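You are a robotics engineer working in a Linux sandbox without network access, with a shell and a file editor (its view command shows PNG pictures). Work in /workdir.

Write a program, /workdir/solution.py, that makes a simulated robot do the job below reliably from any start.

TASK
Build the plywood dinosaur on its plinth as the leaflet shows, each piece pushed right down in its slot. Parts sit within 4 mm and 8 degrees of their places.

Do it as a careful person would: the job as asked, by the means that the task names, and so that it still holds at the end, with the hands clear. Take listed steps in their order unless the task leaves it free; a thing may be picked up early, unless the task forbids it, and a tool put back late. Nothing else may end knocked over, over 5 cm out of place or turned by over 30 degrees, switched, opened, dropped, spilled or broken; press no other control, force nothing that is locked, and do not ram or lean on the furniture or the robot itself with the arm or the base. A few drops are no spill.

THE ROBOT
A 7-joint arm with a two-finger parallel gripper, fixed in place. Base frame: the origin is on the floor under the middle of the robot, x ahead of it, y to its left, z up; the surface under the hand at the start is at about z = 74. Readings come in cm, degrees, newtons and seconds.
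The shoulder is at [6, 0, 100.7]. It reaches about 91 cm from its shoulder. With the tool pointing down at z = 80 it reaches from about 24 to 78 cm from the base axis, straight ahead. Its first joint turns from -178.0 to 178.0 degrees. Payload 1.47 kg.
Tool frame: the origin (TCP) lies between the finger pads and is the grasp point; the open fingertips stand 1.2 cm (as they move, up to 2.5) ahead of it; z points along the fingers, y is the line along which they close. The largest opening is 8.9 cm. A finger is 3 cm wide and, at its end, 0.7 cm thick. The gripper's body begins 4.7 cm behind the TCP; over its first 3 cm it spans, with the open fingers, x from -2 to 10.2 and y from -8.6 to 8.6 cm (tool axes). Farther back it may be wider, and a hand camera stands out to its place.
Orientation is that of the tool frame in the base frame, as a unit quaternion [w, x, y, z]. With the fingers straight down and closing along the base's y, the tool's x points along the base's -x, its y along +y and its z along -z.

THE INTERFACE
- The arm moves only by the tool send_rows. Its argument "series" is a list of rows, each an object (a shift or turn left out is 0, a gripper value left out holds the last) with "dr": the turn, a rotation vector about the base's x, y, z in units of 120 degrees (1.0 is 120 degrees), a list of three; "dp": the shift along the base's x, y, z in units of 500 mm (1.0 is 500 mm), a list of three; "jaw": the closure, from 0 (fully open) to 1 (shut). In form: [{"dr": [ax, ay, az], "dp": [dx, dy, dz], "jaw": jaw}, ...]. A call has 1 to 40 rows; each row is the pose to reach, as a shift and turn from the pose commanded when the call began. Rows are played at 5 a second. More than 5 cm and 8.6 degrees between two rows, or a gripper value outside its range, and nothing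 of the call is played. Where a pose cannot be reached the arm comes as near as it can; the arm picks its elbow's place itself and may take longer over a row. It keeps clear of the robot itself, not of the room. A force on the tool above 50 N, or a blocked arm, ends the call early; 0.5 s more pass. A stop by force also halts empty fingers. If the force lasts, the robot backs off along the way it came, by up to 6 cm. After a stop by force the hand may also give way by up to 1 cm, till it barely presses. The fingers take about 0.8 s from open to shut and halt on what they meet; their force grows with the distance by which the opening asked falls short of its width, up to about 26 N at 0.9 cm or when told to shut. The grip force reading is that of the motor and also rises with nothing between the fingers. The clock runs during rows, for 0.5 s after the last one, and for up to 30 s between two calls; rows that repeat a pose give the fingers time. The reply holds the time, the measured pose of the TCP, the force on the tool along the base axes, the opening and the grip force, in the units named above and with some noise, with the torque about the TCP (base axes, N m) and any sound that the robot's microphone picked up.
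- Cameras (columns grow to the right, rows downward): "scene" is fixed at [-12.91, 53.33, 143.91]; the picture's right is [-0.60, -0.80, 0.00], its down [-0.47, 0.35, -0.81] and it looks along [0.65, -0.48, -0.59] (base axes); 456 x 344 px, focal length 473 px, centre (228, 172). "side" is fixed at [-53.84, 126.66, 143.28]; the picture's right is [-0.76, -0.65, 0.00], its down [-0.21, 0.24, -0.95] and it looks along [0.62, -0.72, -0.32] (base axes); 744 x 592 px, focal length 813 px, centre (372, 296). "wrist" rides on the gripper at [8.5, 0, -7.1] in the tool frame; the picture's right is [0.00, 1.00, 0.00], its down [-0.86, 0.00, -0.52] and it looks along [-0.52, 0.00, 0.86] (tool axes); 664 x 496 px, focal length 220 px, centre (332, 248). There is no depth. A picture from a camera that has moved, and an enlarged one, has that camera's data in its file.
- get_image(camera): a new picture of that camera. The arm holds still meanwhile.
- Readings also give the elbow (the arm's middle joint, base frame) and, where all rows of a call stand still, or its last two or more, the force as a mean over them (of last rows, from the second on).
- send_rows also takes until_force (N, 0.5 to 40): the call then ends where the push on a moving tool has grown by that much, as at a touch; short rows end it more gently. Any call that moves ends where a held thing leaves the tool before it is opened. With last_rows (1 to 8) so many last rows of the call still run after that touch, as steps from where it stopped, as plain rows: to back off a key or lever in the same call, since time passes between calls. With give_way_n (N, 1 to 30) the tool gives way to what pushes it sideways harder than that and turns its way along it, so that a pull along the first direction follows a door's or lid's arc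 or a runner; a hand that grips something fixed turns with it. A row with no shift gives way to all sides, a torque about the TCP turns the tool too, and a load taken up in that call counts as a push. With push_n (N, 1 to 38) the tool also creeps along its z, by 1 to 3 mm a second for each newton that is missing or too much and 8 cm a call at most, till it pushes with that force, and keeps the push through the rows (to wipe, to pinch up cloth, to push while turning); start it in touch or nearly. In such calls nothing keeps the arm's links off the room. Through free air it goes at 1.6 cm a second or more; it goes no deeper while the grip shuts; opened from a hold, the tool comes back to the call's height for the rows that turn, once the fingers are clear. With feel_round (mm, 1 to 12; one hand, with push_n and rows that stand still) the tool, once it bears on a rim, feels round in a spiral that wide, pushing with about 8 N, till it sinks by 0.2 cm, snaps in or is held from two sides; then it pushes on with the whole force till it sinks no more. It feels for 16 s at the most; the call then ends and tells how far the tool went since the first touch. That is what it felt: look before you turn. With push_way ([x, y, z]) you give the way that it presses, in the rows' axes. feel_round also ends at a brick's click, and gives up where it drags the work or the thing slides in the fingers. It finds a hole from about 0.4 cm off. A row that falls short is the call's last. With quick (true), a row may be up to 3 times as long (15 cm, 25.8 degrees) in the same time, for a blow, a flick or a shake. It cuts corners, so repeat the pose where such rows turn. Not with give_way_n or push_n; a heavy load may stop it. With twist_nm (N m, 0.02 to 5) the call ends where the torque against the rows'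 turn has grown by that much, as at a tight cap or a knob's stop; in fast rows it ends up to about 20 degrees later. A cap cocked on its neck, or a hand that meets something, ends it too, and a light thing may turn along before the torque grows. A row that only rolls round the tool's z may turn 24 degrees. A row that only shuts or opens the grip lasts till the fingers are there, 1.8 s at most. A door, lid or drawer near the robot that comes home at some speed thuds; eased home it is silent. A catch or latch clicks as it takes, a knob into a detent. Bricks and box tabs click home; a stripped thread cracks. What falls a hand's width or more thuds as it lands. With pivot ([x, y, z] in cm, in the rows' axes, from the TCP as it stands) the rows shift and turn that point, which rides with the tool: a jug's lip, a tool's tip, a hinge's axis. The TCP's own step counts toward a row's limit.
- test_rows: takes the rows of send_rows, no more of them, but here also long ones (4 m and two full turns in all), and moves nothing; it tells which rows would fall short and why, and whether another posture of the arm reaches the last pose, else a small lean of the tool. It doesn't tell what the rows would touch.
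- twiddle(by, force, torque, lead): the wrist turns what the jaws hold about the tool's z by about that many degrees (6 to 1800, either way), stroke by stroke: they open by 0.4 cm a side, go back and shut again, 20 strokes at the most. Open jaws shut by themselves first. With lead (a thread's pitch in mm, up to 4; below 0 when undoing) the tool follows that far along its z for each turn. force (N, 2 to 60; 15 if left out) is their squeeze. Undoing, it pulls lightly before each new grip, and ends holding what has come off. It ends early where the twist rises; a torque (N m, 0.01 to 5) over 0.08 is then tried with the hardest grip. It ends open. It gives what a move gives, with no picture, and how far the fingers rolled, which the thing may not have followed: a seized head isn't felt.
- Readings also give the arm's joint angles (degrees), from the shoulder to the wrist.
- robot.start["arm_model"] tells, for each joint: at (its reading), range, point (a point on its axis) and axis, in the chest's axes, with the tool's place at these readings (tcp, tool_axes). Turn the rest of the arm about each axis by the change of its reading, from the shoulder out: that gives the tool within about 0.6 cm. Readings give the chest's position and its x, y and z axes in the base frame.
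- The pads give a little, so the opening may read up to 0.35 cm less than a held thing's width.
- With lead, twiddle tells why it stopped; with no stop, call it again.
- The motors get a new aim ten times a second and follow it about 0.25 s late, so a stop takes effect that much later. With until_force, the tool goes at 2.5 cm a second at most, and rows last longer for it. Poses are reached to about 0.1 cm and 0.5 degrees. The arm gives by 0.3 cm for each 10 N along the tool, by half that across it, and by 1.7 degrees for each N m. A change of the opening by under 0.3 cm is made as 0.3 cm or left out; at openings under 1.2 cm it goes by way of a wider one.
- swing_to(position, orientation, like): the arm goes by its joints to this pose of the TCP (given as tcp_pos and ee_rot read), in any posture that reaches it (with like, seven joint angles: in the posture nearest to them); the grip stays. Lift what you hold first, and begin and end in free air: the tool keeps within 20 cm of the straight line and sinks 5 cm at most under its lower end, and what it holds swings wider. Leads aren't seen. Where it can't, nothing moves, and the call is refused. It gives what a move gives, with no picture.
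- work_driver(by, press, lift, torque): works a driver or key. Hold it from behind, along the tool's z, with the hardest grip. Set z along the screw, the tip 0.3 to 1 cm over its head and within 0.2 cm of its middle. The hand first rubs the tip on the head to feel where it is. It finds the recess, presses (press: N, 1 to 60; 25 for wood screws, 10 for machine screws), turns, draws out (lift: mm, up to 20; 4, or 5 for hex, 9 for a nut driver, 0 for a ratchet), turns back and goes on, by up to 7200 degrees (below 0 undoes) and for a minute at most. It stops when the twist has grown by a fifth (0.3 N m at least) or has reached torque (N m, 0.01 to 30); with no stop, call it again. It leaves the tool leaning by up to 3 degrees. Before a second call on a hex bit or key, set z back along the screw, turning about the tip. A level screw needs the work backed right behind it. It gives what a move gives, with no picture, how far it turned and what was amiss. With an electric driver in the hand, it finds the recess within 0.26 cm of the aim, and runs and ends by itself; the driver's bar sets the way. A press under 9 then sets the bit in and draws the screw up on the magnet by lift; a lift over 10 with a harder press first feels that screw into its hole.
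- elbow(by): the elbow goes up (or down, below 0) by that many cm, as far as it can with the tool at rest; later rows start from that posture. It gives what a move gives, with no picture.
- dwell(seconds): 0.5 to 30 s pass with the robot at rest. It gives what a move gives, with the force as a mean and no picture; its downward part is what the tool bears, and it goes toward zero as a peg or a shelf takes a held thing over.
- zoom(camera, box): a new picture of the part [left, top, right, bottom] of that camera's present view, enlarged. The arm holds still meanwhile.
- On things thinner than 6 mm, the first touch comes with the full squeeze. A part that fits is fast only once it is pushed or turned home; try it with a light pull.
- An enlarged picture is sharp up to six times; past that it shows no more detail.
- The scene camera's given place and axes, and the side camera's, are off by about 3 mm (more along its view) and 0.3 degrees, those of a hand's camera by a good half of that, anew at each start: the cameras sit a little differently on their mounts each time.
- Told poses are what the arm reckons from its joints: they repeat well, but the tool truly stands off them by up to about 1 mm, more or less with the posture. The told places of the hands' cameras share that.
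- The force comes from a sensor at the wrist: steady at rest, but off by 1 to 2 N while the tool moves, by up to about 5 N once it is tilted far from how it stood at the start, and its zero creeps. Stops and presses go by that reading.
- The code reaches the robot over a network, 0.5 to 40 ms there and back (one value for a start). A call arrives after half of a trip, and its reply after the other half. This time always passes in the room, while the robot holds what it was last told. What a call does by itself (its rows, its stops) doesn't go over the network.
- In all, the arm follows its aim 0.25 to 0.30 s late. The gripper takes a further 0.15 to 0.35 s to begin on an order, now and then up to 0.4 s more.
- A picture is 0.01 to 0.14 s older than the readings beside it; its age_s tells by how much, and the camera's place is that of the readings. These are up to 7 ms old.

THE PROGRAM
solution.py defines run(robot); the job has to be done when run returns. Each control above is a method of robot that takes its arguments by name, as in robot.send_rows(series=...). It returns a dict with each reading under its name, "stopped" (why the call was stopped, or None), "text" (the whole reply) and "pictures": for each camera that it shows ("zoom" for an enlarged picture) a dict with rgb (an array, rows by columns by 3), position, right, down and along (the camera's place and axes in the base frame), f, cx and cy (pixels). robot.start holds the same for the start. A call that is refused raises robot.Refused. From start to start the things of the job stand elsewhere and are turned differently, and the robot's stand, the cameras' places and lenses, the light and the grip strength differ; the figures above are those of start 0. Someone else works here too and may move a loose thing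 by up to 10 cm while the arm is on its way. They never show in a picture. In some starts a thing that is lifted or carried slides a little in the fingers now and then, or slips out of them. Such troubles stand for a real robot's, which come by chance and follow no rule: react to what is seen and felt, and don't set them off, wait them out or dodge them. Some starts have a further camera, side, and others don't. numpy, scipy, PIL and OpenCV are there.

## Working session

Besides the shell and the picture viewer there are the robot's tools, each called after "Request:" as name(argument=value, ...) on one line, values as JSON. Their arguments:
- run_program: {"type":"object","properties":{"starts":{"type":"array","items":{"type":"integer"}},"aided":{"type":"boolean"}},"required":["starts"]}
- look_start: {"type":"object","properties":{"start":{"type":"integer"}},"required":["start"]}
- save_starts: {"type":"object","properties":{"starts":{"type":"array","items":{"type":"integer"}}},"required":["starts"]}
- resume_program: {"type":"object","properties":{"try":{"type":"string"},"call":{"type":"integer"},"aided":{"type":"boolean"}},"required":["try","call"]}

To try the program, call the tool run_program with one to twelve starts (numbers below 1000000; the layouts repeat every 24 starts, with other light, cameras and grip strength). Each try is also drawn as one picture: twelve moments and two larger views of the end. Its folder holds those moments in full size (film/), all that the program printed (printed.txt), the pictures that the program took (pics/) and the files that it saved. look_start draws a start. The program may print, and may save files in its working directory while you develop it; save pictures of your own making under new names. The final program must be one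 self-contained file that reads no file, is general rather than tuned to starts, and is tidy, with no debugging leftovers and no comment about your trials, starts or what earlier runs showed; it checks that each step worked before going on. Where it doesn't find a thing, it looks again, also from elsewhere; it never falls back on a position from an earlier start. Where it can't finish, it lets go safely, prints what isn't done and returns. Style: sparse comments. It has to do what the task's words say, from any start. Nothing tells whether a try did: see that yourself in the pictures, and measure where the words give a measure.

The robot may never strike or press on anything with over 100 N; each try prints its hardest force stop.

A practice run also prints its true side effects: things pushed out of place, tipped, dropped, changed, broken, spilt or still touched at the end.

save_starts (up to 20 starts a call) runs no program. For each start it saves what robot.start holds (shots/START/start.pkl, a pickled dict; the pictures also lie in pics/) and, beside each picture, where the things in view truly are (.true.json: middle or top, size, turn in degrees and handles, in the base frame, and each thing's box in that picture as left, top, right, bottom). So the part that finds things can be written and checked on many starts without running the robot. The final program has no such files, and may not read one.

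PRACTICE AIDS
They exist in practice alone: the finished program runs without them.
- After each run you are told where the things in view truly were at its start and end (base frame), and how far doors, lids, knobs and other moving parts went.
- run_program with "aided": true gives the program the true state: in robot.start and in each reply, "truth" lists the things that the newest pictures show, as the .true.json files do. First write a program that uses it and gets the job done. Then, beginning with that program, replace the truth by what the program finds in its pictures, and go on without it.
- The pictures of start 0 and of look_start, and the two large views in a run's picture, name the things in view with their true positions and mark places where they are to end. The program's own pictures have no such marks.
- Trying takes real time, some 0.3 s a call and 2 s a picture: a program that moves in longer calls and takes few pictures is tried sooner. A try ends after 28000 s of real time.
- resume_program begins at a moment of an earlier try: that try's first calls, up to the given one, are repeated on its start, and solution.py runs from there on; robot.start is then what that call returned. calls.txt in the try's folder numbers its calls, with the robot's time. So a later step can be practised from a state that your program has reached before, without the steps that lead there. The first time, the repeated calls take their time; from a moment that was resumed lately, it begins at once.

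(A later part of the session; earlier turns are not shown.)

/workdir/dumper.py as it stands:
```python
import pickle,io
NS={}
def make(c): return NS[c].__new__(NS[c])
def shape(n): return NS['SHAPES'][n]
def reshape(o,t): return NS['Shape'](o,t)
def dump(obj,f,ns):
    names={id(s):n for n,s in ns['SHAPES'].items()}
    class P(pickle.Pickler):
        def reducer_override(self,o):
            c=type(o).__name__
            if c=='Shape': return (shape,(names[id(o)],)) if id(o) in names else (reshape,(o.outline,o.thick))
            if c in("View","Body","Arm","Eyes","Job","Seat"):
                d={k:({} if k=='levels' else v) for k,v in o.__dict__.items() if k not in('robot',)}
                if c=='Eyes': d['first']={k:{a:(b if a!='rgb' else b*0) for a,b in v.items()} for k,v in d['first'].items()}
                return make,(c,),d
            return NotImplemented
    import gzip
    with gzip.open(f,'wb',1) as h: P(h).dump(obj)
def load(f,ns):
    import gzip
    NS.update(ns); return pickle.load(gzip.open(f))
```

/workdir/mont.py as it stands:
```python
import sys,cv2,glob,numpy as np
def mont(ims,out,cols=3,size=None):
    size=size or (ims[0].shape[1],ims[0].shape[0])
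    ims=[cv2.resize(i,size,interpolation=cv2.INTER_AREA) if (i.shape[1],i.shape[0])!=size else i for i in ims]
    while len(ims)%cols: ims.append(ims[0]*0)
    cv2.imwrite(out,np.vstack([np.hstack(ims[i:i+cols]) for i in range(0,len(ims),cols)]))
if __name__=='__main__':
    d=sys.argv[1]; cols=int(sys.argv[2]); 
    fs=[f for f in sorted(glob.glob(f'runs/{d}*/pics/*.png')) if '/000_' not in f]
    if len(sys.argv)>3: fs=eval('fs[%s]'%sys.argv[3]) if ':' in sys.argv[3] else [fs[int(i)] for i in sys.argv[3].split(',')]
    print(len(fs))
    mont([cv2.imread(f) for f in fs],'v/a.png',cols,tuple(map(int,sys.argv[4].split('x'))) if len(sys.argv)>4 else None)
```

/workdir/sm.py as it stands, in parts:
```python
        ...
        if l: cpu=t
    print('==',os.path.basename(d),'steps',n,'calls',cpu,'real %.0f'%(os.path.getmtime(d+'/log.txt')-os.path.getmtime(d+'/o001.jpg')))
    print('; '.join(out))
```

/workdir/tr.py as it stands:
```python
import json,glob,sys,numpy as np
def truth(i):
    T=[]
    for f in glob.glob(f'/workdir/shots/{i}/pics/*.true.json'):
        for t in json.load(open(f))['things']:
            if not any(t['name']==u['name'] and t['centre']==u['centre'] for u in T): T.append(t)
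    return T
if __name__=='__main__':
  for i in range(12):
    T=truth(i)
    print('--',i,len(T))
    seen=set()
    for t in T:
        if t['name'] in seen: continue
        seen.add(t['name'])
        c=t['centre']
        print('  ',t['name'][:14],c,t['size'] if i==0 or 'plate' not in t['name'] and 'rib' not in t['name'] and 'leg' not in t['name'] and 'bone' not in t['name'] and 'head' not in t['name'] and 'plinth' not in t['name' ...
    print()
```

```bash
cd /workdir && cat src/l_job.py; cat dropper.py main_drop.py
```

```text
# ---------------------------------------------------------------- the job

HOVER = 1.6


class Job(Rescuer):
    def __init__(self, robot):
        super().__init__(robot)
        self.crowded, self.failures, self.gripped = True, 0, 0.0

    def look(self, piece, root, frame):
        """Fits a group from close by; tells whether it is where it was thought to be."""
        views = self.eyes.close_up(frame, [piece], self.bodies)
        before = self.hold.local, root.world, piece.local
        self.fit(views, root)
        debug('  fit hold', offset(before[0], self.hold.local), 'root', offset(before[1], root.world)[[0, 1, 2, 5]], 'piece', offset(before[2], piece.local), scores(self, views, piece, root), show=(views, self.bodies))
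        group = self.family(root)
        return views, match(views[:1], group, self.bodies) > 0.42 or match(views, group, self.bodies) > 0.6

    def take(self, piece, G):
        """Looks at a piece from just above and grips it; tells whether it is between the fingers."""
        arm, root = self.arm, self.root(piece)
        debug('take', piece.name, apply(G, [0, 0, TIP]), G[:3, 2], arm.polar(piece.world @ G))
        top = apply(piece.world, piece.shape.corners)[:, 2].max()
        rise = top + 2.5 - apply(piece.world @ G, [0, 0, TIP])[2]
        arm.travel(moved(piece.world @ G, rise * UP), self.cruise(piece.world @ G), opening(piece))
        views, there = self.look(piece, root, self.around(piece, 3))
        if not there:
            self.relocate(root)
            self.crowded = True
            return False
        if match(views, [piece], self.bodies) < 0.35:
            raise Trouble('the %s is gone' % piece.name)
        arm.settle()
        arm.line(moved(piece.world @ G, (rise - 1.5) * UP))
        if not arm.line(piece.world @ G, 0.5, until_force=4):
            return False
        arm.grip(0)
        if abs(arm.width - piece.shape.thick) > 0.3:
            arm.grip(opening(piece))
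            return False
        return True

    def lift(self, piece, G):
        self.hold.local = at(z=TIP - 1) @ inv(pose(turn=turn_of(G)))
        piece.parent, piece.local = self.hold, inv(G @ self.hold.local)
        self.gripped = self.arm.width
        self.arm.line(moved(self.arm.aim, 2.5 * UP), 0.8)

    def let_go(self, piece):
        self.arm.grip(piece.shape.thick + 1.2)
        self.arm.line(moved(self.arm.aim, 5 * UP), 1.5, rest=1)

    def slide(self, root, shift):
        arm = self.arm
        piece, G = self.handle(root, shift)
        if G is None or not self.take(piece, G):
            return False
        start = arm.pose
        arm.line(moved(arm.aim, shift), 0.4, until_force=14)
        root.local = moved(root.local, (arm.pose - start)[:3, 3] * [1, 1, 0])
        debug('slid', (arm.pose - start)[:3, 3], arm.force)
        self.let_go(piece)
        views = self.eyes.close_up(self.around(root, 2), [root], self.bodies)
        search(views, self.family(root), self.bodies, root, (0.8, 0.8, 0, 0, 0, 5), 2.5)
        self.fit(views, root)
        debug('  now off by', root.middle - self.origins[root], scores(self, views, piece, root), show=(views, self.bodies))
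        return True

    def make_room(self):
        """Slides a rack a little where a piece is out of reach or would end up under the dinosaur."""
        self.crowded = False
        for rack in [b for b in self.bodies if b.name in ('rib rack', 'plate rack')]:
            for _ in range(3):
                roots, shift = self.best_shift(rack)
                if not roots or np.linalg.norm(shift) < 0.5:
                    break
                all(self.slide(root, shift) for root in roots)

    def align(self, piece, seat, turn):
        """Brings the held piece just over its slot, and gives the hand's pose with the piece home."""
        arm, base = self.arm, seat.base.piece
        root, above = self.root(base), (seat.depth + HOVER) * UP

        def target():
            return seat.world @ at(yaw=turn) @ inv(piece.world) @ arm.pose

        for _ in range(6):
            goal = moved(target(), above)
            if np.linalg.norm((goal - arm.pose)[:2, 3]) > 2:
                arm.travel(goal, self.cruise(goal), radius=39 if piece.name == 'backbone' else None, touch=seat.touch + 1)
            else:
                arm.line(goal, 1.0, rest=1)
            if abs(arm.width - self.gripped) > 0.3 + 0.2 * (self.gripped - piece.shape.thick):
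                raise Slip
            frame = np.vstack([self.around(piece, 1), apply(seat.world, piece.shape.corners) - UP])
            views, there = self.look(piece, root, frame)
            if not there:
                self.relocate(root)
                self.crowded = True
                continue
            home = target()
            error = offset(arm.pose, moved(home, above))
            arm.settle()
            if np.linalg.norm(error[:3]) < 0.45 and np.linalg.norm(error[3:]) < 2:
                return home
        raise Trouble('the %s could not be lined up with its slot' % piece.name)

    def insert(self, home, seat):
        """Lowers the piece into its slot, and works it in with small circles where it catches."""
        arm = self.arm
        step, sink = (0.06, 0.15) if seat.delicate else (0.15, 0.3)

        def gap():
            return (arm.pose - home)[2, 3]

        calm = arm.force
        if not arm.line(moved(home, (seat.depth + 0.3) * UP), 0.3, rest=2, until_force=seat.touch + 1):
            return False
        debug('  over', offset(home, moved(arm.pose, -(seat.depth + 0.3) * UP)))
        radii, last = [0.14, 0.2, 0.28], np.inf
        for _ in range(7):
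            arm.line(moved(arm.aim, -(gap() + (0 if seat.delicate else 0.2)) * UP), step, rest=1, until_force=seat.touch)
            debug('  gap', (arm.pose - home)[:3, 3], arm.force - calm)
            stalled = last - gap() < 0.25
            radii = radii[1:] if stalled else radii
            if gap() < (0.55 if stalled else 0.22) or not radii:
                break
            last, centre = gap(), arm.aim
            turns = np.linspace(0, 1, 25)[1:]
            end = moved(centre, -sink * UP)
            arm.play([moved(centre, apply(at(yaw=1080 * k), [radii[0], 0, -sink * k])) for k in turns] + [end] * 2)
            debug('  wiggled %.2f' % radii[0], (arm.pose - home)[:3, 3], arm.force - calm)
            arm.line(moved(end, 0.015 * (arm.force - calm)))
        return gap() < 0.55

    def place(self, piece, seat, turn):
        arm, base = self.arm, seat.base.piece
        for _ in range(4):
            home = self.align(piece, seat, turn)
            if self.insert(home, seat):
                break
            debug('NOT IN')
            arm.line(moved(arm.aim, (seat.depth + HOVER - (arm.pose - home)[2, 3]) * UP), 0.5)
        else:
            raise Trouble('the %s does not go into its slot' % piece.name)
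        piece.put(base, seat.world)
        seat.piece = piece
        self.let_go(piece)
        views, _ = self.look(piece, self.root(base), self.around(piece, 2))
        for s in (seat.base, seat)[seat.base.base is None:]:
            s.piece.local = s.local
            self.fit_either(views, s.piece, s.play, (0.2, 0, 1.3, 0, 5, 0), IN_SLOT)
        debug('  check', scores(self, views, piece, self.root(base)), show=(views, self.bodies))
        debug('seated', [(s.kind, np.array(s.miss())) for s in self.seats if s.piece and (s is seat or not s.sits())])

    def withdraw(self, width, back):
        self.arm.grip(width)
        self.arm.line(back, 0.5, until_force=4)
        self.arm.line(moved(self.arm.aim, 4 * UP), 1.5)

    def scoop(self, piece, scoop):
        """Gets a loose piece between the pads and lifts it; tells whether that worked."""
        arm, G = self.arm, scoop.pinch.G
        debug('SCOOP', piece.name, scoop.angle, TIP - scoop.pinch.near, G[:3, 2], arm.polar(piece.world @ G @ scoop.ready))
        above = moved(piece.world @ G @ scoop.ready, 2.5 * UP)
        if not (arm.travel(above, self.cruise(above), scoop.width) and self.spot(piece)):
            return False
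        arm.settle()
        F = piece.world @ G
        ready = F @ scoop.ready
        arm.line(moved(ready, 0.7 * UP), 0.6, rest=1, until_force=3)
        arm.settle()
        if not arm.line(ready, 0.1, rest=1, until_force=2):
            short = (arm.pose - ready)[2, 3] + 0.1
            debug('  short', short)
            if short > 0.6:
                return False
            F = moved(F, short * UP)
            arm.line(F @ scoop.ready)
        arm.line(F @ scoop.under, 0.2, rest=1, until_force=3)
        arm.grip(0)
        arm.line(F @ scoop.raised, 0.3, rest=1)
        if abs(arm.width - piece.shape.thick) > 0.3:
            self.withdraw(scoop.width, arm.aim @ at(z=-2.5))
            return False
        self.lift(piece, G)
        return True

    def clasp(self, piece, width, G):
        """Grips a lying piece by its rim with the very fingertips and lifts it; tells whether that worked."""
        arm, wide = self.arm, min(width + 1.4, 8.9)
        debug('CLASP', piece.name, width, G[:3, 3], G[:3, 1], arm.polar(piece.world @ G))
        above = moved(piece.world @ G @ at(z=-2.5), UP)
        if not (arm.travel(above, self.cruise(above), wide) and self.spot(piece)):
            return False
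        arm.settle()
        H = piece.world @ G
        arm.line(H @ at(z=-2.5), rest=1)
        arm.settle()
        # The fingertips come forward as they close.
        stroke = finger_tip(width) - finger_tip(wide)
        arm.line(H @ at(z=stroke - piece.shape.thick - 0.3), 0.5, until_force=3)
        arm.line(H @ at(z=stroke + 0.25), 0.1, rest=1, until_force=2)
        deep = offset(H, arm.pose)[2] - stroke
        debug('  deep', deep)
        if deep > -0.4:
            arm.line(H @ at(z=min(deep, 0.15) - 0.08), rest=1)
            arm.grip(0)
            if abs(arm.width - width) < 0.5 + 0.1 * width:
                self.lift(piece, G)
                return True
        self.withdraw(wide, H @ at(z=-2.5))
        return False

    def set_down(self, piece, base, T):
        """Lowers the held piece onto a base till it touches, at about the pose T."""
        arm = self.arm
        home = self.align(piece, Seat(piece.name, footing(base), inv(base.world) @ T, 0.2), 0)
        arm.line(moved(home, 0.6 * UP), 0.4, until_force=3)
        arm.line(moved(home, -0.5 * UP), 0.1, until_force=2)
        debug('  set down', (arm.pose - home)[:3, 3])
        arm.line(moved(arm.aim, 0.04 * UP))

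    def rescue(self, piece, seat, whim):
        """Takes one step toward holding a loose piece fit for its seat; gives the turn at the seat once it does.
        A piece that lies flat is first laid on a base with its edge sticking out, one that stands the wrong
        way up is first laid flat. whim varies the choice after a failure."""
        arm, options = self.arm, pinches(piece.shape)
        costs, turns = self.seatable(piece, seat)
        noise = whim * self.rng.random(len(costs))
        cost, scoop, i = self.best_scoop(piece, costs + noise)
        carry = self.best_clasp(piece, costs + noise, whim) if cost > 5 else None
        debug('rescue', cost, carry and carry[0], dump=(self, piece, seat))
        if carry and carry[0] + 3 < cost:
            _, width, G, base, T = carry
            if self.clasp(piece, width, G):
                self.set_down(piece, base, T)
                self.set_loose(piece, moved(piece.world, (T - piece.world)[2, 3] * UP))
                self.withdraw(min(width + 1.4, 8.9), moved(arm.aim, UP))
                if self.spot(piece):
                    return
        elif scoop:
            if self.scoop(piece, scoop):
                return turns[i]
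        else:
            scoop = self.best_scoop(piece, noise + [0 if p.centre - p.near > 1.8 else np.inf for p in options])[1]
            berths = [(*b, side) for side in (1, -1) if scoop
                      for b in self.berths(piece, scoop.pinch, side, self.relief([piece]))]
            if not berths:
                raise Blocked('the fallen %s cannot be gripped where it lies' % piece.name)
            _, base, T, side = min(berths, key=lambda b: b[0])
            if self.scoop(piece, scoop):
                back, G = Scoop(scoop.pinch, 45, side, piece.shape.thick), scoop.pinch.G
                self.set_down(piece, base, T @ G @ back.raised @ inv(G))
                F = piece.world @ G @ inv(back.raised)
                self.set_loose(piece, F @ inv(G))
                arm.grip(back.width)
                arm.line(moved(F @ back.under, 0.2 * UP), 0.3, until_force=3)
                self.withdraw(back.width, moved(F @ back.ready, 0.2 * UP))
                self.failures -= 1
        self.find(piece, piece.middle, True)
        self.failures += 1

    def fetch(self, seat):
        """One try at getting hold of a piece for a seat, fallen ones first: the piece and its turn at the seat."""
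        spares = self.spares(seat)
        for piece in [b for b in spares if b.loose]:
            try:
                return piece, self.rescue(piece, seat, self.failures)
            except Blocked:
                if len(spares) == 1:
                    raise
        _, piece, G, turn = self.choose(seat)
        if G is None:
            raise Blocked('no grasp suits the %s' % piece.name)
        if not self.take(piece, G):
            return piece, None
        self.lift(piece, G)
        return piece, turn

    def fill(self, seat):
        self.failures = 0
        for _ in range(16):
            try:
                if self.crowded:
                    self.make_room()
                piece, turn = self.fetch(seat)
                if turn is not None:
                    return self.place(piece, seat, turn)
            except Slip:
                debug('SLIPPED', self.arm.pose[:3, 3], self.arm.width)
                for piece in self.family(self.hold):
                    self.find(piece, self.arm.pose[:3, 3])
        raise Trouble('the %s could not be picked up' % seat.kind)

    def build(self):
        self.survey()
        self.crowded = True
        for seat in self.seats:
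            debug('=====', seat.kind)
            self.fill(seat)
        self.arm.line(moved(self.arm.aim, 8 * UP))


def run(robot):
    try:
        Job(robot).build()
    except Trouble as trouble:
        debug('TROUBLE', trouble)
        print('Not finished: %s.' % trouble)


# ---- dev only: drop pieces on purpose
import re as _re
_START = int(_re.search(r'start(\d+)', _os.getcwd()).group(1)) if 'start' in _os.getcwd() else 0
_rng = np.random.default_rng(_START)
_place = Job.place
_todo = set()
def _drop_on_way(job, piece, seat, turn):
    n = job.seats.index(seat)
    if n not in _todo: return _place(job, piece, seat, turn)
    _todo.discard(n)
    arm = job.arm
    goal = moved(seat.world @ at(yaw=turn) @ inv(piece.world) @ arm.pose, (seat.depth + HOVER) * UP)
    path = arm.route(goal, job.cruise(), 39 if piece.name == 'backbone' else None)
    k = int(_rng.integers(2, len(path) + 1)); path = path[:k + 3]
    rows = [{'dp': ((T - arm.aim)[:3, 3] / 50).tolist(), 'dr': (turn_of(T @ inv(arm.aim)) / 120).tolist()} for T in path]
    rows[max(k - 2, 0)]['jaw'] = closure(piece.shape.thick + .8)
    arm.note(arm.robot.send_rows(series=rows)); arm.settle()
    debug('DROP at row', k, 'of', len(path))
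    raise Slip
Job.place = _drop_on_way
# start // 24 % 4 picks which pieces are dropped and how far the build goes
_last, _drops = {0: (4, [0, 1, 2, 3, 4]), 1: (4, [0, 2, 3]), 2: (8, [4, 5, 6, 7, 8]), 3: (18, [9, 10, 12, 14, 17, 18])}[_START // 24 % 4]
_todo.update(_drops)
_survey = Job.survey
def _short(self):
    _survey(self); self.seats[:] = self.seats[:_last + 1]
Job.survey = _short
```

```bash
cd /workdir && sed -i "s/os.path.getmtime(d+'\/o001.jpg')/min(os.path.getmtime(f) for f in glob.glob(d+'\/*.*'))/" sm.py && python3 sm.py 026 | cut -c1-2500; cat runs/026_start34/log.txt | cut -c1-200
```

```text
== 026_start0 steps 2 calls   103 real 1798279704

  1.widel SLIP; FOUND 0.78 z2.4 slope0 #4; 1.widel CLASP 3.6; 1.widel SCOOP 52 1.35; 1.widel w0.14@0.82 F0.2; 
  2.narrl SLIP; FOUND 0.83 z3.8 slope90 #14; 2.narrl TROUBLE the fallen narrow leg cannot be gripped where it lies
== 026_start29 steps 3 calls   124 real 1798279763

  1.widel SLIP; FOUND 0.70 z2.3 slope0 #4; 1.widel CLASP 3.6; 1.widel SCOOP 52 1.35; 1.widel w0.14@0.73 F-0.1; 2.narrl hold[-0.0, 0.1, -0.6, 2.3] #013; 
  3.fernf SLIP; FOUND 0.70 z1.4 slope23 #19; 3.fernf TROUBLE the fallen fern cannot be gripped where it lies
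== 026_start34 steps 0 calls     6 real 1798279512
 TROUBLE the plate rack was not found
== 026_start4 steps 3 calls   173 real 1798279892

  1.widel SLIP; FOUND 0.59 z2.4 slope0 #4; 1.widel CLASP 3.6; 1.widel low[0.85, 0.92, 0.72, 0.75, 0.52, 0.77, 0.77, 0.63] #006; 1.widel SCOOP 52 1.35; 1.widel w0.14@0.75 F-0.3; 
  2.narrl SLIP; FOUND 0.61 z2.4 slope0 #14; 2.narrl CLASP 7.4; 2.narrl SCOOP 52 1.35; 2.narrl w0.14@0.75 F0.0; 
  3.fernf SLIP; FOUND 0.58 z1.9 slope26 #24; 3.fernf TROUBLE the fallen fern cannot be gripped where it lies
== 026_start49 steps 7 calls   262 real 1798280100
1.widel best shift 5.8 ['head', 'rib rack'] [-0.89 -4.25 0. ]; 1.widel slid [-0.87 -4.31 0. ] [-0.1 0.1 0.2]; 1.widel slid [-0.92 -4.2 0.11] [0.5 3.3 1.5]; 1.widel low[0.7, 0.91, 0.19, 0.83, 0.45, 0.8, 0.73, 0.68] #007; 2.narrl low[0.74, 0.97, 0.13, 0.81, 0.38, 0.85, 0.6, 0.63] #011; 3.fernf w0.14@0.81 F-0.2; 
  5.headh SLIP; FOUND 0.71 z1.7 slope90 #24; 5.headh SCOOP 0 1.35; 
  6.smalr SLIP; FOUND 0.79 z2.2 slope0 #31; 6.smalr SCOOP 52 1.35; 7.largr root[-0.3, 0.1, -0.0, 0.8] #036; 
  7.largr SLIP; FOUND 0.76 z1.5 slope16 #38; 7.largr CLASP 4.6; 7.largr low[0.81, 0.93, 0.85, 0.82, 0.42, 0.97, 0.49, 0.5] #040; 7.largr SCOOP 52 1.35; 7.largr REFUSED it found no way there; nothing moved; 7.largr TROUBLE the arm was held up on its way (out of reach)
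== 026_start59 steps 1 calls    50 real 1798279603
1.widel best shift 3.8 ['rib rack'] [-0.9 -3.97 0. ]; 1.widel slid [-0.91 -3.88 0.08] [0.9 2.7 1.6]; 1.widel hold[0.1, -0.0, 0.4, -1.6] low[0.34, 0.1, 0.37, 0.48, 0.86, 0.73, 0.88, 0.78] #005; 1.widel low[0.32, 0.09, 0.38, 0.47, 0.84, 0.74, 0.88, 0.78] #006; 1.widel low[0.34, 0.11, 0.42, 0.45, 0.85, 0.74, 0.87, 0.78] #007; 1.widel low[0.34, 0.09, 0.42, 0.46, 0.83, 0.73, 0.88, 0.79] #008; 1.widel hold[0.1, 0.0, 0.3, 0.6] low[0.38, 0.12, 0.38, 0.41, 0.84, 0.72, 0.87, 0.79] #009; 1.widel hold[0.2, -0.0, 0.4, 2.0] low[0.48, 0.11, 0.39, 0.39, 0.42, 0.33, 0.89, 0.78] #010; 1.widel RELOCATED plinth [011]; 1.widel TROUBLE the wide leg could not be lined up with its slot
== 026_start9 steps 1 calls    31 real 1798279561

  1.widel SLIP; FOUND 0.68 z0.5 slope0 #4; 1.widel TROUBLE the fallen wide leg cannot be gripped where it lies
    0   candidate plinth [48.61 26.79] 129.05950384496282 [0.63 0.9 ] 
    0   candidate plinth [48.63 26.77] -50.82166158741703 [0.43 0.9 ] 
    0   candidate plinth [45.48 30.59] -50.86113496563957 [0.37 0.79] 
    0   candidate plinth [51.02 25.91] -19.68904336344893 [0.15 0.74] 
    0   candidate plinth [47.82 25.15] 160.5122116111278 [0.2  0.71] 
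    1 play 16 {} 2.6 off [-0.03  0.03 -0.06] F [0.1 0.1 0.2] w 2.57 None 
    3 play 19 {} 2.6 off [ 0.05 -0.08  0.02] F [ 0.  -0.6 -0.3] w 2.57 None 
    5 play 18 {} 2.6 off [ 0.   -0.    0.03] F [ 0.1 -0.2  0. ] w 2.57 None 
    6   candidate plinth [48.57 26.76] 129.0466325283651 [0.61 0.9 ] 
    6   candidate plinth [48.57 26.73] -51.01559829118187 [0.43 0.9 ] 
    6   candidate plinth [45.44 30.6 ] -50.936437599826505 [0.37 0.78] 
    6   candidate plinth [49.96 29.14] -20.560747622857754 [0.15 0.7 ] 
    6   candidate plinth [47.99 25.1 ] 160.65422272476826 [0.17 0.67] 
    6   candidate rib rack [30.45 56.42] -45.15315047794914 [0.41 0.79] 
    6   candidate rib rack [30.45 56.4 ] 134.69915645380766 [0.37 0.44] 
    6   candidate rib rack [32.36 57.02] -67.87478227131913 [0.18 0.42] 
    6   candidate rib rack [24.74 61.67] -44.69090991985338 [0.21 0.45] 
    6   candidate rib rack [33.45 52.91] -35.69079563279893 [0.19 0.42] 
    6   candidate plate rack [71.7   6.15] -58.10805976220714 [0.35 0.79] 
    6   candidate plate rack [66.9   3.04] 123.59529540341326 [0.25 0.59] 
    6   candidate plate rack [71.05  6.6 ] 12.095756501354996 [0.16 0.4 ] 
    6   candidate plate rack [71.34  6.37] -147.25566725704243 [0.23 0.27] 
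    6   candidate plate rack [70.15  8.01] 38.31372282220074 [0.16 0.31] 
    6 TROUBLE the plate rack was not found 
```

```bash
cd /workdir && cut -c1-230 runs/026_start59/log.txt | sed -n 25,90p; cat ov.py ovs.py dev.py; python3 ovs.py 026_start59 1 1 4 5 9
```

```text
    6   candidate backbone rack [29.51 30.03] 142.63386917028922 [0.45 0.54] 
    6   candidate backbone rack [31.13 28.74] -37.24028362517928 [0.45 0.54] 
    6   candidate backbone rack [21.91 35.81] -37.0181818122204 [0.4  0.49] 
    6   candidate backbone rack [34.14 26.53] 142.99796312208977 [0.42 0.5 ] 
    6   candidate head [11.44 46.76] 171.88506331888698 [0.53 0.7 ] 
    6   candidate head [13.58 46.47] -7.961271500448832 [0.42 0.68] 
    6   candidate head [11.54 45.57] -168.05697712157797 [0.19 0.46] 
    6   candidate head [13.33 47.75] 7.416284576569686 [0.21 0.42] 
    6   candidate head [12.03 48.27] 148.3880690732777 [0.22 0.36] 
    6 calibrated table 73.99 ['scene', 'wrist', 'side'] 
    6 match [0.69, 0.65, 0.65, 0.65, 0.56, 0.55] [001]
    6 ===== wide leg 
    6 rehearsed rib rack 6.1 
    6 best shift 3.8 ['rib rack'] [-0.9  -3.97  0.  ] 
    6 take small rib [0.  0.  3.7] [ 0.  0. -1.] [60.14 72.28 80.99 70.9  -0.   -0.    0.  ] 
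    7 play 2 {} None off [0.01 0.03 0.  ] F [ 0.  -0.1  0.1] w 2.55 None 
    7 UNWIND [-82.3, -10.3, 91.4, 105.4, 10.6, 75.0, 81.8] 
    8 UNWOUND [-2.7, 0.3, 17.3, 106.2, 0.0, 73.4, 90.3] 
    9 play 31 {} 2.6 off [ 0.02 -0.01  0.06] F [ 0.  -0.2  0.4] w 2.55 None 
   10 play 6 {'until_force': 4.0} None off [-0.07 -0.06 -0.07] F [-0.1 -0.2  0.3] w 2.55 None 
   12   fit hold [0. 0. 0. 0. 0. 0.] root [ 0.    0.01 -0.   -0.01] piece [-0.01 -0.01  0.01 -0.04  0.1  -0.05] [0.84 0.88 0.78 0.9  0.88 0.87 0.9  0.91] [002]
   13 play 1 {} None off [ 0.03 -0.02  0.06] F [0.  0.  0.3] w 2.55 None 
   14 play 9 {'until_force': 4} None off [ 0.02  0.02 -0.02] F [0.1 0.1 0.2] w 2.55 None 
   15 play 1 {} 0 off [ 0.03  0.02 -0.01] F [-0.1  0.1  0.3] w 0.6 None 
   16 play 11 {'until_force': 14} None off [0.02 0.11 0.07] F [0.9 2.7 1.6] w 0.6 None 
   16 slid [-0.91 -3.88  0.08] [0.9 2.7 1.6] 
   17 play 1 {} 1.7999999999999998 off [-0.02 -0.01 -0.03] F [ 0.  -0.1  0.4] w 1.79 None 
   18 play 5 {} None off [ 0.06 -0.01  0.04] F [ 0.  -0.2  0.2] w 1.79 None 
   20   now off by [-1.36 -3.68 -0.01] [0.79 0.84 0.76 0.89 0.84 0.87 0.88 0.9 ] [003]
   20 rehearsed rib rack 3.8 
   20 rehearsed plate rack 1.7 
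   20 take wide leg [0.  0.  4.7] [ 0.  0. -1.] [68.8  68.83 82.02 74.09 -0.1   0.01  0.  ] 
   21 play 8 {} 2.6 off [ 0.02  0.02 -0.07] F [-0.2  0.   0.1] w 2.6 None 
   22 play 4 {'until_force': 4.0} None off [ 0.08 -0.04  0.1 ] F [0.  0.  0.2] w 2.6 None 
   24   fit hold [0. 0. 0. 0. 0. 0.] root [ 0.03 -0.01  0.01 -0.04] piece [ 0.02 -0.   -0.01  0.03  0.03  0.  ] [0.87 0.75 0.59 0.82 0.8  0.87 0.7  0.89] [004]
   25 play 1 {} None off [-0.03  0.07  0.01] F [-0.2  0.   0.5] w 2.6 None 
   26 play 9 {'until_force': 4} None off [-0.04 -0.01 -0.04] F [-0.3 -0.1  0.4] w 2.6 None 
   27 play 1 {} 0 off [-0.02  0.02 -0.03] F [0.  0.3 0.2] w 0.6 None 
   28 play 4 {} None off [-0.06  0.03 -0.  ] F [-0.1  0.1  0.2] w 0.6 None 
   29 play 17 {} None off [-0.03  0.03 -0.03] F [-0.2  0.   0.4] w 0.6 None 
   30 play 11 {'until_force': 4.0} None off [-0.02 -0.04 -0.01] F [-0.1  0.   0.7] w 0.6 None 
   32   either [0.19, 0.18] 
   32   fit hold [ 0.12 -0.03  0.36 -0.8  -1.61  0.78] root [-0.04 -0.01  0.   -0.05] piece [0. 0. 0. 0. 0. 0.] [0.34 0.1  0.37 0.48 0.86 0.73 0.88 0.78] [005]
   33 play 2 {} None off [ 0.07 -0.16  0.34] F [-1.8 -5.   6. ] w 0.6 None 
   35   either [0.19, 0.09] 
   35   fit hold [ 0.04  0.01  0.11 -0.42 -0.17  0.12] root [0.01 0.03 0.05 0.02] piece [0. 0. 0. 0. 0. 0.] [0.32 0.09 0.38 0.47 0.84 0.74 0.88 0.78] [006]
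   36 play 2 {} None off [ 0.11 -0.11  0.39] F [-3.7 -8.7 12.5] w 0.65 None 
   38   either [0.19, 0.1] 
   38   fit hold [ 0.21 -0.    0.16 -0.37  1.26  0.06] root [ 0.01  0.11 -0.03 -0.07] piece [0. 0. 0. 0. 0. 0.] [0.34 0.11 0.42 0.45 0.85 0.74 0.87 0.78] [007]
   39 play 2 {} None off [-0.    0.11  0.33] F [-3.4 -9.2 16.6] w 0.65 None 
   41   either [0.2, 0.11] 
   41   fit hold [ 0.1   0.    0.15  0.4  -0.82 -0.04] root [-0.02  0.22 -0.   -0.14] piece [0. 0. 0. 0. 0. 0.] [0.34 0.09 0.42 0.46 0.83 0.73 0.88 0.79] [008]
   42 play 2 {} None off [ 0.1  -0.19  0.43] F [ -6.4 -14.3  24.5] w 0.65 None 
   44   either [0.22, 0.11] 
   44   fit hold [ 0.14  0.    0.31 -0.4   0.59  0.09] root [ 0.01  0.04  0.03 -0.02] piece [0. 0. 0. 0. 0. 0.] [0.38 0.12 0.38 0.41 0.84 0.72 0.87 0.79] [009]
   45 play 2 {} None off [0.19 0.36 0.55] F [ -4.5 -11.2  29.1] w 0.65 None 
   47   either [0.27, 0.14] 
   47   fit hold [ 0.24 -0.05  0.45 -0.33  1.99 -0.21] root [ 0.    0.09 -0.02 -0.16] piece [0. 0. 0. 0. 0. 0.] [0.48 0.11 0.39 0.39 0.42 0.33 0.89 0.78] [010]
   48 play 14 {} None off [-0.28  0.33 -1.52] F [-0.2 -0.3  0. ] w 0.6 None 
   50   candidate plinth [45.93 43.14] 160.45688784269404 [0.6  0.87] 
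   50   candidate plinth [45.94 43.14] -19.548399286878546 [0.88 0.87] 
   50   candidate plinth [39.04 45.59] -19.56897611498759 [0.41 0.69] 
   50   candidate plinth [45.67 44.89] 11.950817037482322 [0.15 0.67] 
   50   candidate plinth [50.54 41.5 ] 160.50382345822564 [0.43 0.76] 
   50 RELOCATED plinth [011]
   50 TROUBLE the wide leg could not be lined up with its slot 
import sys,glob,cv2,numpy as np
d=glob.glob('/workdir/runs/%s*'%sys.argv[1])[0]
ims=[cv2.imread('%s/o%03d.jpg'%(d,int(n))) for n in sys.argv[2:]]
w=max(i.shape[1] for i in ims)
cv2.imwrite('/workdir/v/a.png',np.vstack([np.pad(i,((0,0),(0,w-i.shape[1]),(0,0))) for i in ims]))
import sys,glob,cv2,numpy as np
"""ovs.py RUN cols scale n.."""
d=glob.glob('/workdir/runs/%s*'%sys.argv[1])[0]; c=int(sys.argv[2]); k=float(sys.argv[3])
ims=[cv2.imread('%s/o%03d.jpg'%(d,int(n))) for n in sys.argv[4:]]
w=max(i.shape[1] for i in ims); ims=[np.pad(i,((0,0),(0,w-i.shape[1]),(0,0))) for i in ims]; ims+=[ims[0]*0]*(-len(ims)%c)
cv2.imwrite('/workdir/v/a.png',cv2.resize(np.vstack([np.hstack(ims[i:i+c]) for i in range(0,len(ims),c)]),None,fx=k,fy=k,interpolation=cv2.INTER_AREA))
import glob,pickle,sys
exec(''.join(open(f).read() for f in sorted(glob.glob('/workdir/src/*.py'))))
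from mont import mont
np.set_printoptions(precision=2,suppress=True,linewidth=200)
def overlay(v,bodies,others=None,gain=None,k=1,screens=False):
    g=gain or 170/np.quantile(v.rgb,.9)
    im=cv2.resize(np.clip(v.rgb[:,:,::-1]*g,0,255).astype('u1'),None,fx=k,fy=k,interpolation=cv2.INTER_CUBIC)
    e=Edges(v,bodies,others or bodies,3)
    if len(e.points):
        pl,st=e.peaks(); ok=((np.abs(pl)<1.3)&(st>0)).any(1)
        for p,o in zip(e.pixels,ok): cv2.circle(im,tuple(np.round(((p+.5)*k-.5)*8).astype(int)),6,(0,255,0) if o else (255,0,255),-1,cv2.LINE_AA,3)
    if screens:
        for s,T in v.screens:
            for r in s.edges:
                p,d=v.project(apply(T,[r[:3],r[3:6]]))
                if d.min()>.5: cv2.line(im,*[tuple((q*k).astype(int)) for q in p],(255,255,0),1)
    return im
def tool(p):
    T=np.eye(4);T[:3,:3]=p['R'];T[:3,3]=p['tcp'];return T
def racked(name,T):
    r=Body(name,SHAPES[name],None,T)
    return [r]+[Body(k,SHAPES[k],r,at(x,y,z)) for k,x,y,z in STOCK.get(name,[])]
from tr import truth
def true_groups(T):
    g={}
    by=lambda n:[t for t in T if t['name'].startswith(n)]
    t=by('dinosaur')[0]; g['plinth']=at(*t['centre'][:2],74,t['yaw'])
    t=by('head')[0]; g['head']=at(*t['centre'][:2],74,t['yaw'])@at(1.45)
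    t=by('backbone')[0]; g['backbone rack']=at(*t['centre'][:2],74,t['yaw'])@at(-5.6)
    t=by('large'); g['rib rack']=at(*np.mean([u['centre'][:2] for u in t],0),74,t[0]['yaw'])
    t=by('orange'); g['plate rack']=at(*np.mean([u['centre'][:2] for u in t],0),74,t[0]['yaw'])@at(0,2.75)
    return g
def start_views(i):
    s=pickle.load(open(f'/workdir/shots/{i}/start.pkl','rb')); q=s['ee_rot']
    T=np.eye(4); T[:3,:3]=Rotation.from_quat(q[1:]+q[:1]).as_matrix(); T[:3,3]=s['tcp_pos']
    return {k:View(p,Body(k),hand_screens(T,s['gripper_width'])) for k,p in s['pictures'].items()}

import dumper
def load(run,n): return dumper.load(glob.glob('/workdir/runs/%s*/d%03d.pk'%(run,n))[0],globals())
def debug(*a,**k): pass
```

View /workdir/v/a.png

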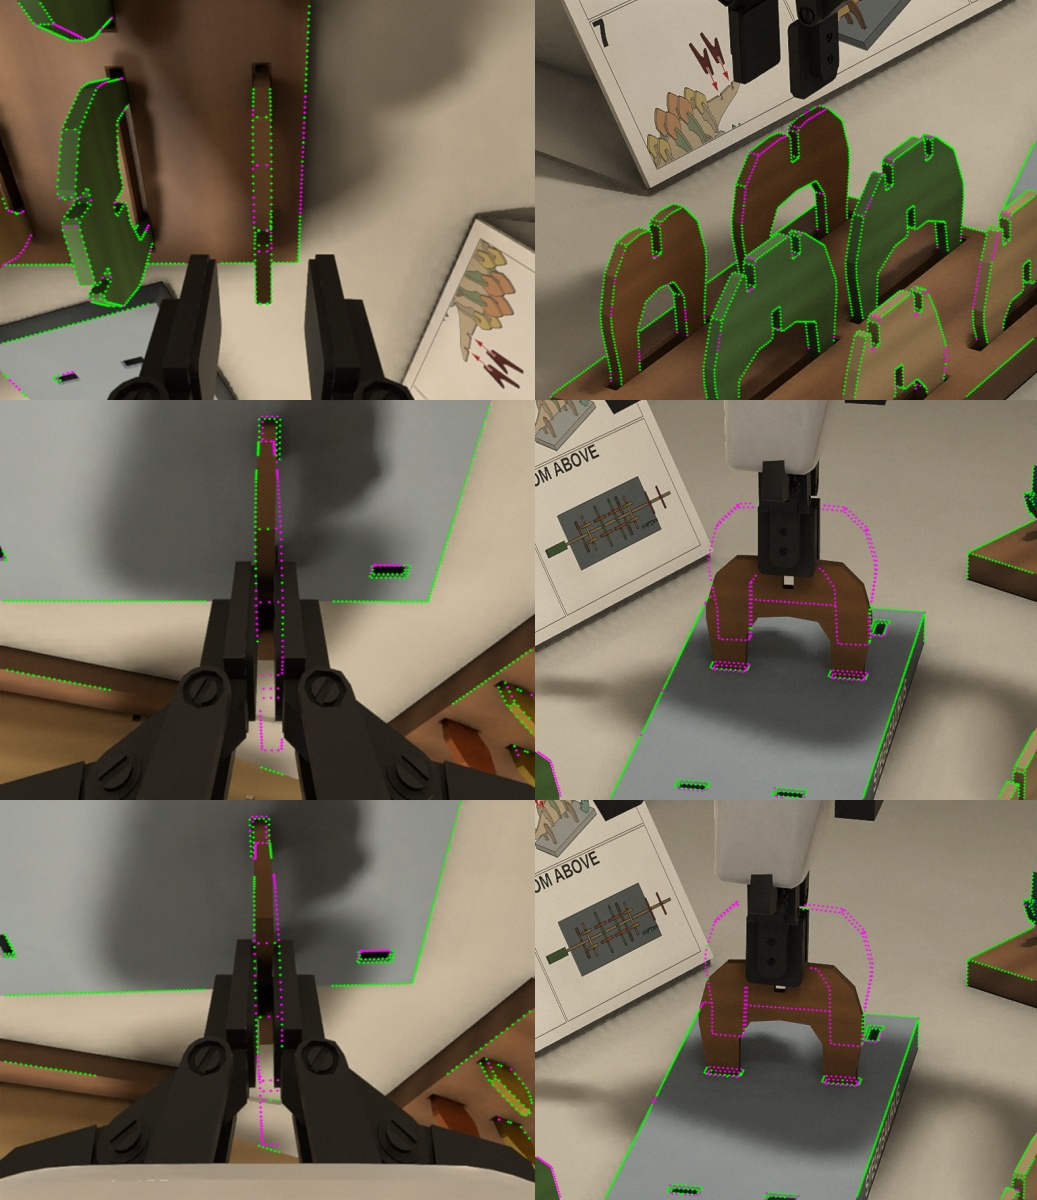

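```bash
cd /workdir && tail -22 runs/026_start49/log.txt | cut -c1-260; tail -5 runs/026_start49/texts.txt | cut -c1-700; grep -n "FOUND\|DROP\|SLIPPED" runs/026_start{0,4,9,29}/log.txt | cut -c1-200
```

```text
  246 play 3 {} None off [ 0.   -0.02  0.03] F [-0.4  0.2 -0.2] w 5.95 None 
  248   either [0.83] 
  248   spot [ 0.04 -0.01  0.01 -0.02 -0.02  0.04] [0.69 0.94 0.86 0.83 0.69 0.94 0.86 0.83] [041]
  248 rescue 7.534787194437044 6.506976746693699 
  248 SCOOP large rib 52 1.35 [ 0. -0. -1.] [  32.38   54.76   77.68 -102.13   38.02   -0.04    0.  ] 
  249 play 14 {} 3.6024827507503026 off [ 0.01 -0.03 -0.05] F [-0.2  0.1  0. ] w 3.55 None 
  250 play 17 {'until_force': 4.0} None off [ 0.02 -0.05  0.05] F [ 0.  -0.5  0. ] w 3.55 None 
  252   either [0.84] 
  252   spot [ 0.03 -0.02  0.01 -0.03 -0.   -0.01] [0.73 0.92 0.62 0.61 0.73 0.92 0.62 0.61] [042]
  253 play 5 {'until_force': 3} None off [-0.05  0.03  0.  ] F [-0.3  0.  -0.1] w 3.55 None 
  254 play 9 {'until_force': 2} None off [-0.    0.02  0.  ] F [ 0.  -0.1  0. ] w 3.55 None 
  255 play 9 {'until_force': 3} None off [0.   0.03 0.  ] F [-0.1 -0.1 -0.4] w 3.55 None 
  256 play 1 {} 0 off [-0.14  0.12  0.28] F [-2.  -0.2  6.6] w 1.92 None 
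  257 play 22 {} None off [-0.04  0.02 -0.01] F [ 0.   0.1 -0.3] w 0.61 None 
  258 play 4 {} None off [0.02 0.03 0.  ] F [ 0.2  0.1 -0.3] w 0.61 None 
  259 play 18 {} None off [-2.07 -3.26 -0.05] F [ 0.1 -0.6 -0.1] w 0.61 None 
  260 play 5 {} None off [ 2.85  3.88 -4.45] F [-0.4  0.5 -0.1] w 0.61 None 
  260 UNWIND [175.3, -46.6, -93.1, 86.7, -44.4, 85.6, 62.6] 
  261 REFUSED it found no way there; nothing moved 
  261 UNWOUND [175.3, -46.6, -93.1, 86.7, -44.4, 85.6, 62.6] 
  262 play 4 {} None off [-2.14 -3.32  0.54] F [-0.2  0.  -0.3] w 0.61 None 
  262 TROUBLE the arm was held up on its way (out of reach) 
clock: 483.8 | tcp_pos: [27.28, 28.9, 85.91] | ee_rot: [-0.297, 0.867, -0.379, 0.132] | wrist_force: [0.2, 0.1, -0.3] | moment: [-0.03, 0.01, -0.02] | gripper_width: 0.61 | finger_force: 27.6 | joint angles: [120.5, -86.2, -78.6, 170.6, -114.4, 75.7, 164.0] | elbow: [25.3, -22.49, 103.71] | joints allow a turn about the tool's z of: [20.0, -360.0] | chest position: [-0.01, 0.0, 100.7] | chest axes: [[1.0, 0.0, 0.0], [0.0, 1.0, 0.0], [0.0, 0.0, 1.0]]
clock: 487.4 | tcp_pos: [39.6, 45.92, 101.39] | ee_rot: [-0.043, 0.987, 0.156, -0.007] | wrist_force: [0.1, -0.6, -0.1] | moment: [0.07, -0.01, -0.01] | gripper_width: 0.61 | finger_force: 27.3 | joint angles: [175.2, -48.9, -91.7, 87.0, -46.7, 86.2, 63.9] | elbow: [28.49, 3.39, 119.91] | out of reach, approached as far as the arm can: row 15 (row 15: joint 1 at its end (1 is at the shoulder); short by 1.0 cm and 3.0 degrees) | joints allow a turn about the tool's z of: [110.0, -240.0] | chest position: [0.0, -0.01, 100.7] | chest axes: [[1.0, -0.0001, -0.0001], [0.0001, 1.0, 0.0001], [0.0001, -0.0001, 1.0]]
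clock: 488.1 | tcp_pos: [39.55, 45.84, 101.99] | ee_rot: [-0.042, 0.987, 0.156, -0.006] | wrist_force: [-0.4, 0.5, -0.1] | moment: [-0.07, -0.05, 0.0] | gripper_width: 0.61 | finger_force: 27.0 | joint angles: [175.3, -46.6, -93.1, 86.7, -44.4, 85.6, 62.6] | elbow: [27.82, 3.5, 120.59] | out of reach, approached as far as the arm can: row 1 (row 1: joint 1 at its end (1 is at the shoulder); short by 2.0 cm and 0.0 degrees) | joints allow a turn about the tool's z of: [110.0, -240.0] | chest position: [-0.01, 0.0, 100.7] | chest axes: [[1.0, 0.0, 0.0], [0.0, 1.0, 0.0], [0.0, 0.0, 1.0]]
clock: 488.1 | tcp_pos: [39.55, 45.84, 101.99] | ee_rot: [-0.042, 0.987, 0.156, -0.006] | wrist_force: [-0.4, 0.5, -0.1] | moment: [-0.07, -0.05, 0.0] | gripper_width: 0.61 | finger_force: 27.0 | joint angles: [175.3, -46.6, -93.1, 86.7, -44.4, 85.6, 62.6] | elbow: [27.82, 3.5, 120.59] | out of reach, approached as far as the arm can: row 1 (row 1: joint 1 at its end (1 is at the shoulder); short by 2.0 cm and 0.0 degrees) | joints allow a turn about the tool's z of: [110.0, -240.0] | chest position: [-0.01, 0.0, 100.7] | chest axes: [[1.0, 0.0, 0.0], [0.0, 1.0, 0.0], [0.0, 0.0, 1.0]]
clock: 488.9 | tcp_pos: [39.53, 45.86, 101.98] | ee_rot: [-0.042, 0.987, 0.156, -0.006] | wrist_force: [-0.2, 0.0, -0.3] | moment: [-0.01, -0.03, 0.0] | gripper_width: 0.61 | finger_force: 27.2 | joint angles: [175.3, -46.6, -93.1, 86.7, -44.4, 85.6, 62.7] | elbow: [27.9, 3.49, 120.59] | out of reach, approached as far as the arm can: row 1 (row 1: joint 1 at its end (1 is at the shoulder); short by 1.6 cm and 6.0 degrees) | joints allow a turn about the tool's z of: [110.0, -240.0] | chest position: [-0.01, 0.0, 100.7] | chest axes: [[1.0, 0.0, 0.0], [0.0, 1.0, 0.0], [0.0, 0.0, 1.0]]
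runs/026_start0/log.txt:50:   17 DROP at row 15 of 17 
runs/026_start0/log.txt:51:   17 SLIPPED [51.34 -8.22 94.12] 1.41 
runs/026_start0/log.txt:59:   33   FOUND 0.78 [ 51.43 -10.65  76.39] [-0.  0.  1.] [004]
runs/026_start0/log.txt:126:   87 DROP at row 12 of 15 
runs/026_start0/log.txt:127:   87 SLIPPED [57.73  9.47 94.11] 1.41 
runs/026_start0/log.txt:135:  103   FOUND 0.83 [82.89 17.67 77.77] [0.09 1.   0.  ] [014]
runs/026_start4/log.txt:47:   15 DROP at row 17 of 20 
runs/026_start4/log.txt:48:   15 SLIPPED [30.09 55.42 94.61] 1.41 
runs/026_start4/log.txt:59:   33   FOUND 0.59 [30.8  55.2  76.36] [0. 0. 1.] [004]
runs/026_start4/log.txt:126:   87 DROP at row 23 of 24 
runs/026_start4/log.txt:127:   87 SLIPPED [37.23 40.6  94.89] 1.41 
runs/026_start4/log.txt:135:  103   FOUND 0.61 [39.37 38.38 76.36] [-0.  0.  1.] [014]
runs/026_start4/log.txt:202:  157 DROP at row 24 of 27 
runs/026_start4/log.txt:203:  157 SLIPPED [32.98 62.65 92.56] 1.41 
runs/026_start4/log.txt:211:  173   FOUND 0.58 [37.71 60.65 75.88] [0.41 0.18 0.9 ] [024]
runs/026_start9/log.txt:47:   15 DROP at row 8 of 11 
runs/026_start9/log.txt:48:   15 SLIPPED [57.59  7.19 94.13] 1.39 
runs/026_start9/log.txt:56:   31   FOUND 0.68 [78.54 25.42 74.51] [ 0.   -0.04 -1.  ] [004]
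runs/026_start29/log.txt:47:   15 DROP at row 16 of 17 
runs/026_start29/log.txt:48:   15 SLIPPED [42.23 44.2  94.11] 1.4 
runs/026_start29/log.txt:59:   33   FOUND 0.70 [46.1 44.  76.3] [-0. -0.  1.] [004]
runs/026_start29/log.txt:152:  108 DROP at row 2 of 5 
runs/026_start29/log.txt:153:  108 SLIPPED [63.24 23.55 92.5 ] 1.4 
runs/026_start29/log.txt:161:  124   FOUND 0.70 [70.55 28.86 75.41] [0.13 0.36 0.92] [019]
```

```bash
cd /workdir && python3 - <<'E'
import cv2,numpy as np,glob
def f(r,n): return cv2.imread(glob.glob('/workdir/runs/%s/o%03d.jpg'%(r,n))[0])
ims=[f('026_start4',24),f('026_start29',19),f('026_start0',14),f('026_start9',4)]
w=max(i.shape[1] for i in ims)
im=np.vstack([np.pad(i,((0,0),(0,w-i.shape[1]),(0,0))) for i in ims])
cv2.imwrite('v/a.png',cv2.resize(im,None,fx=.6,fy=.6,interpolation=cv2.INTER_AREA))
E
```

```text
(no output)
```

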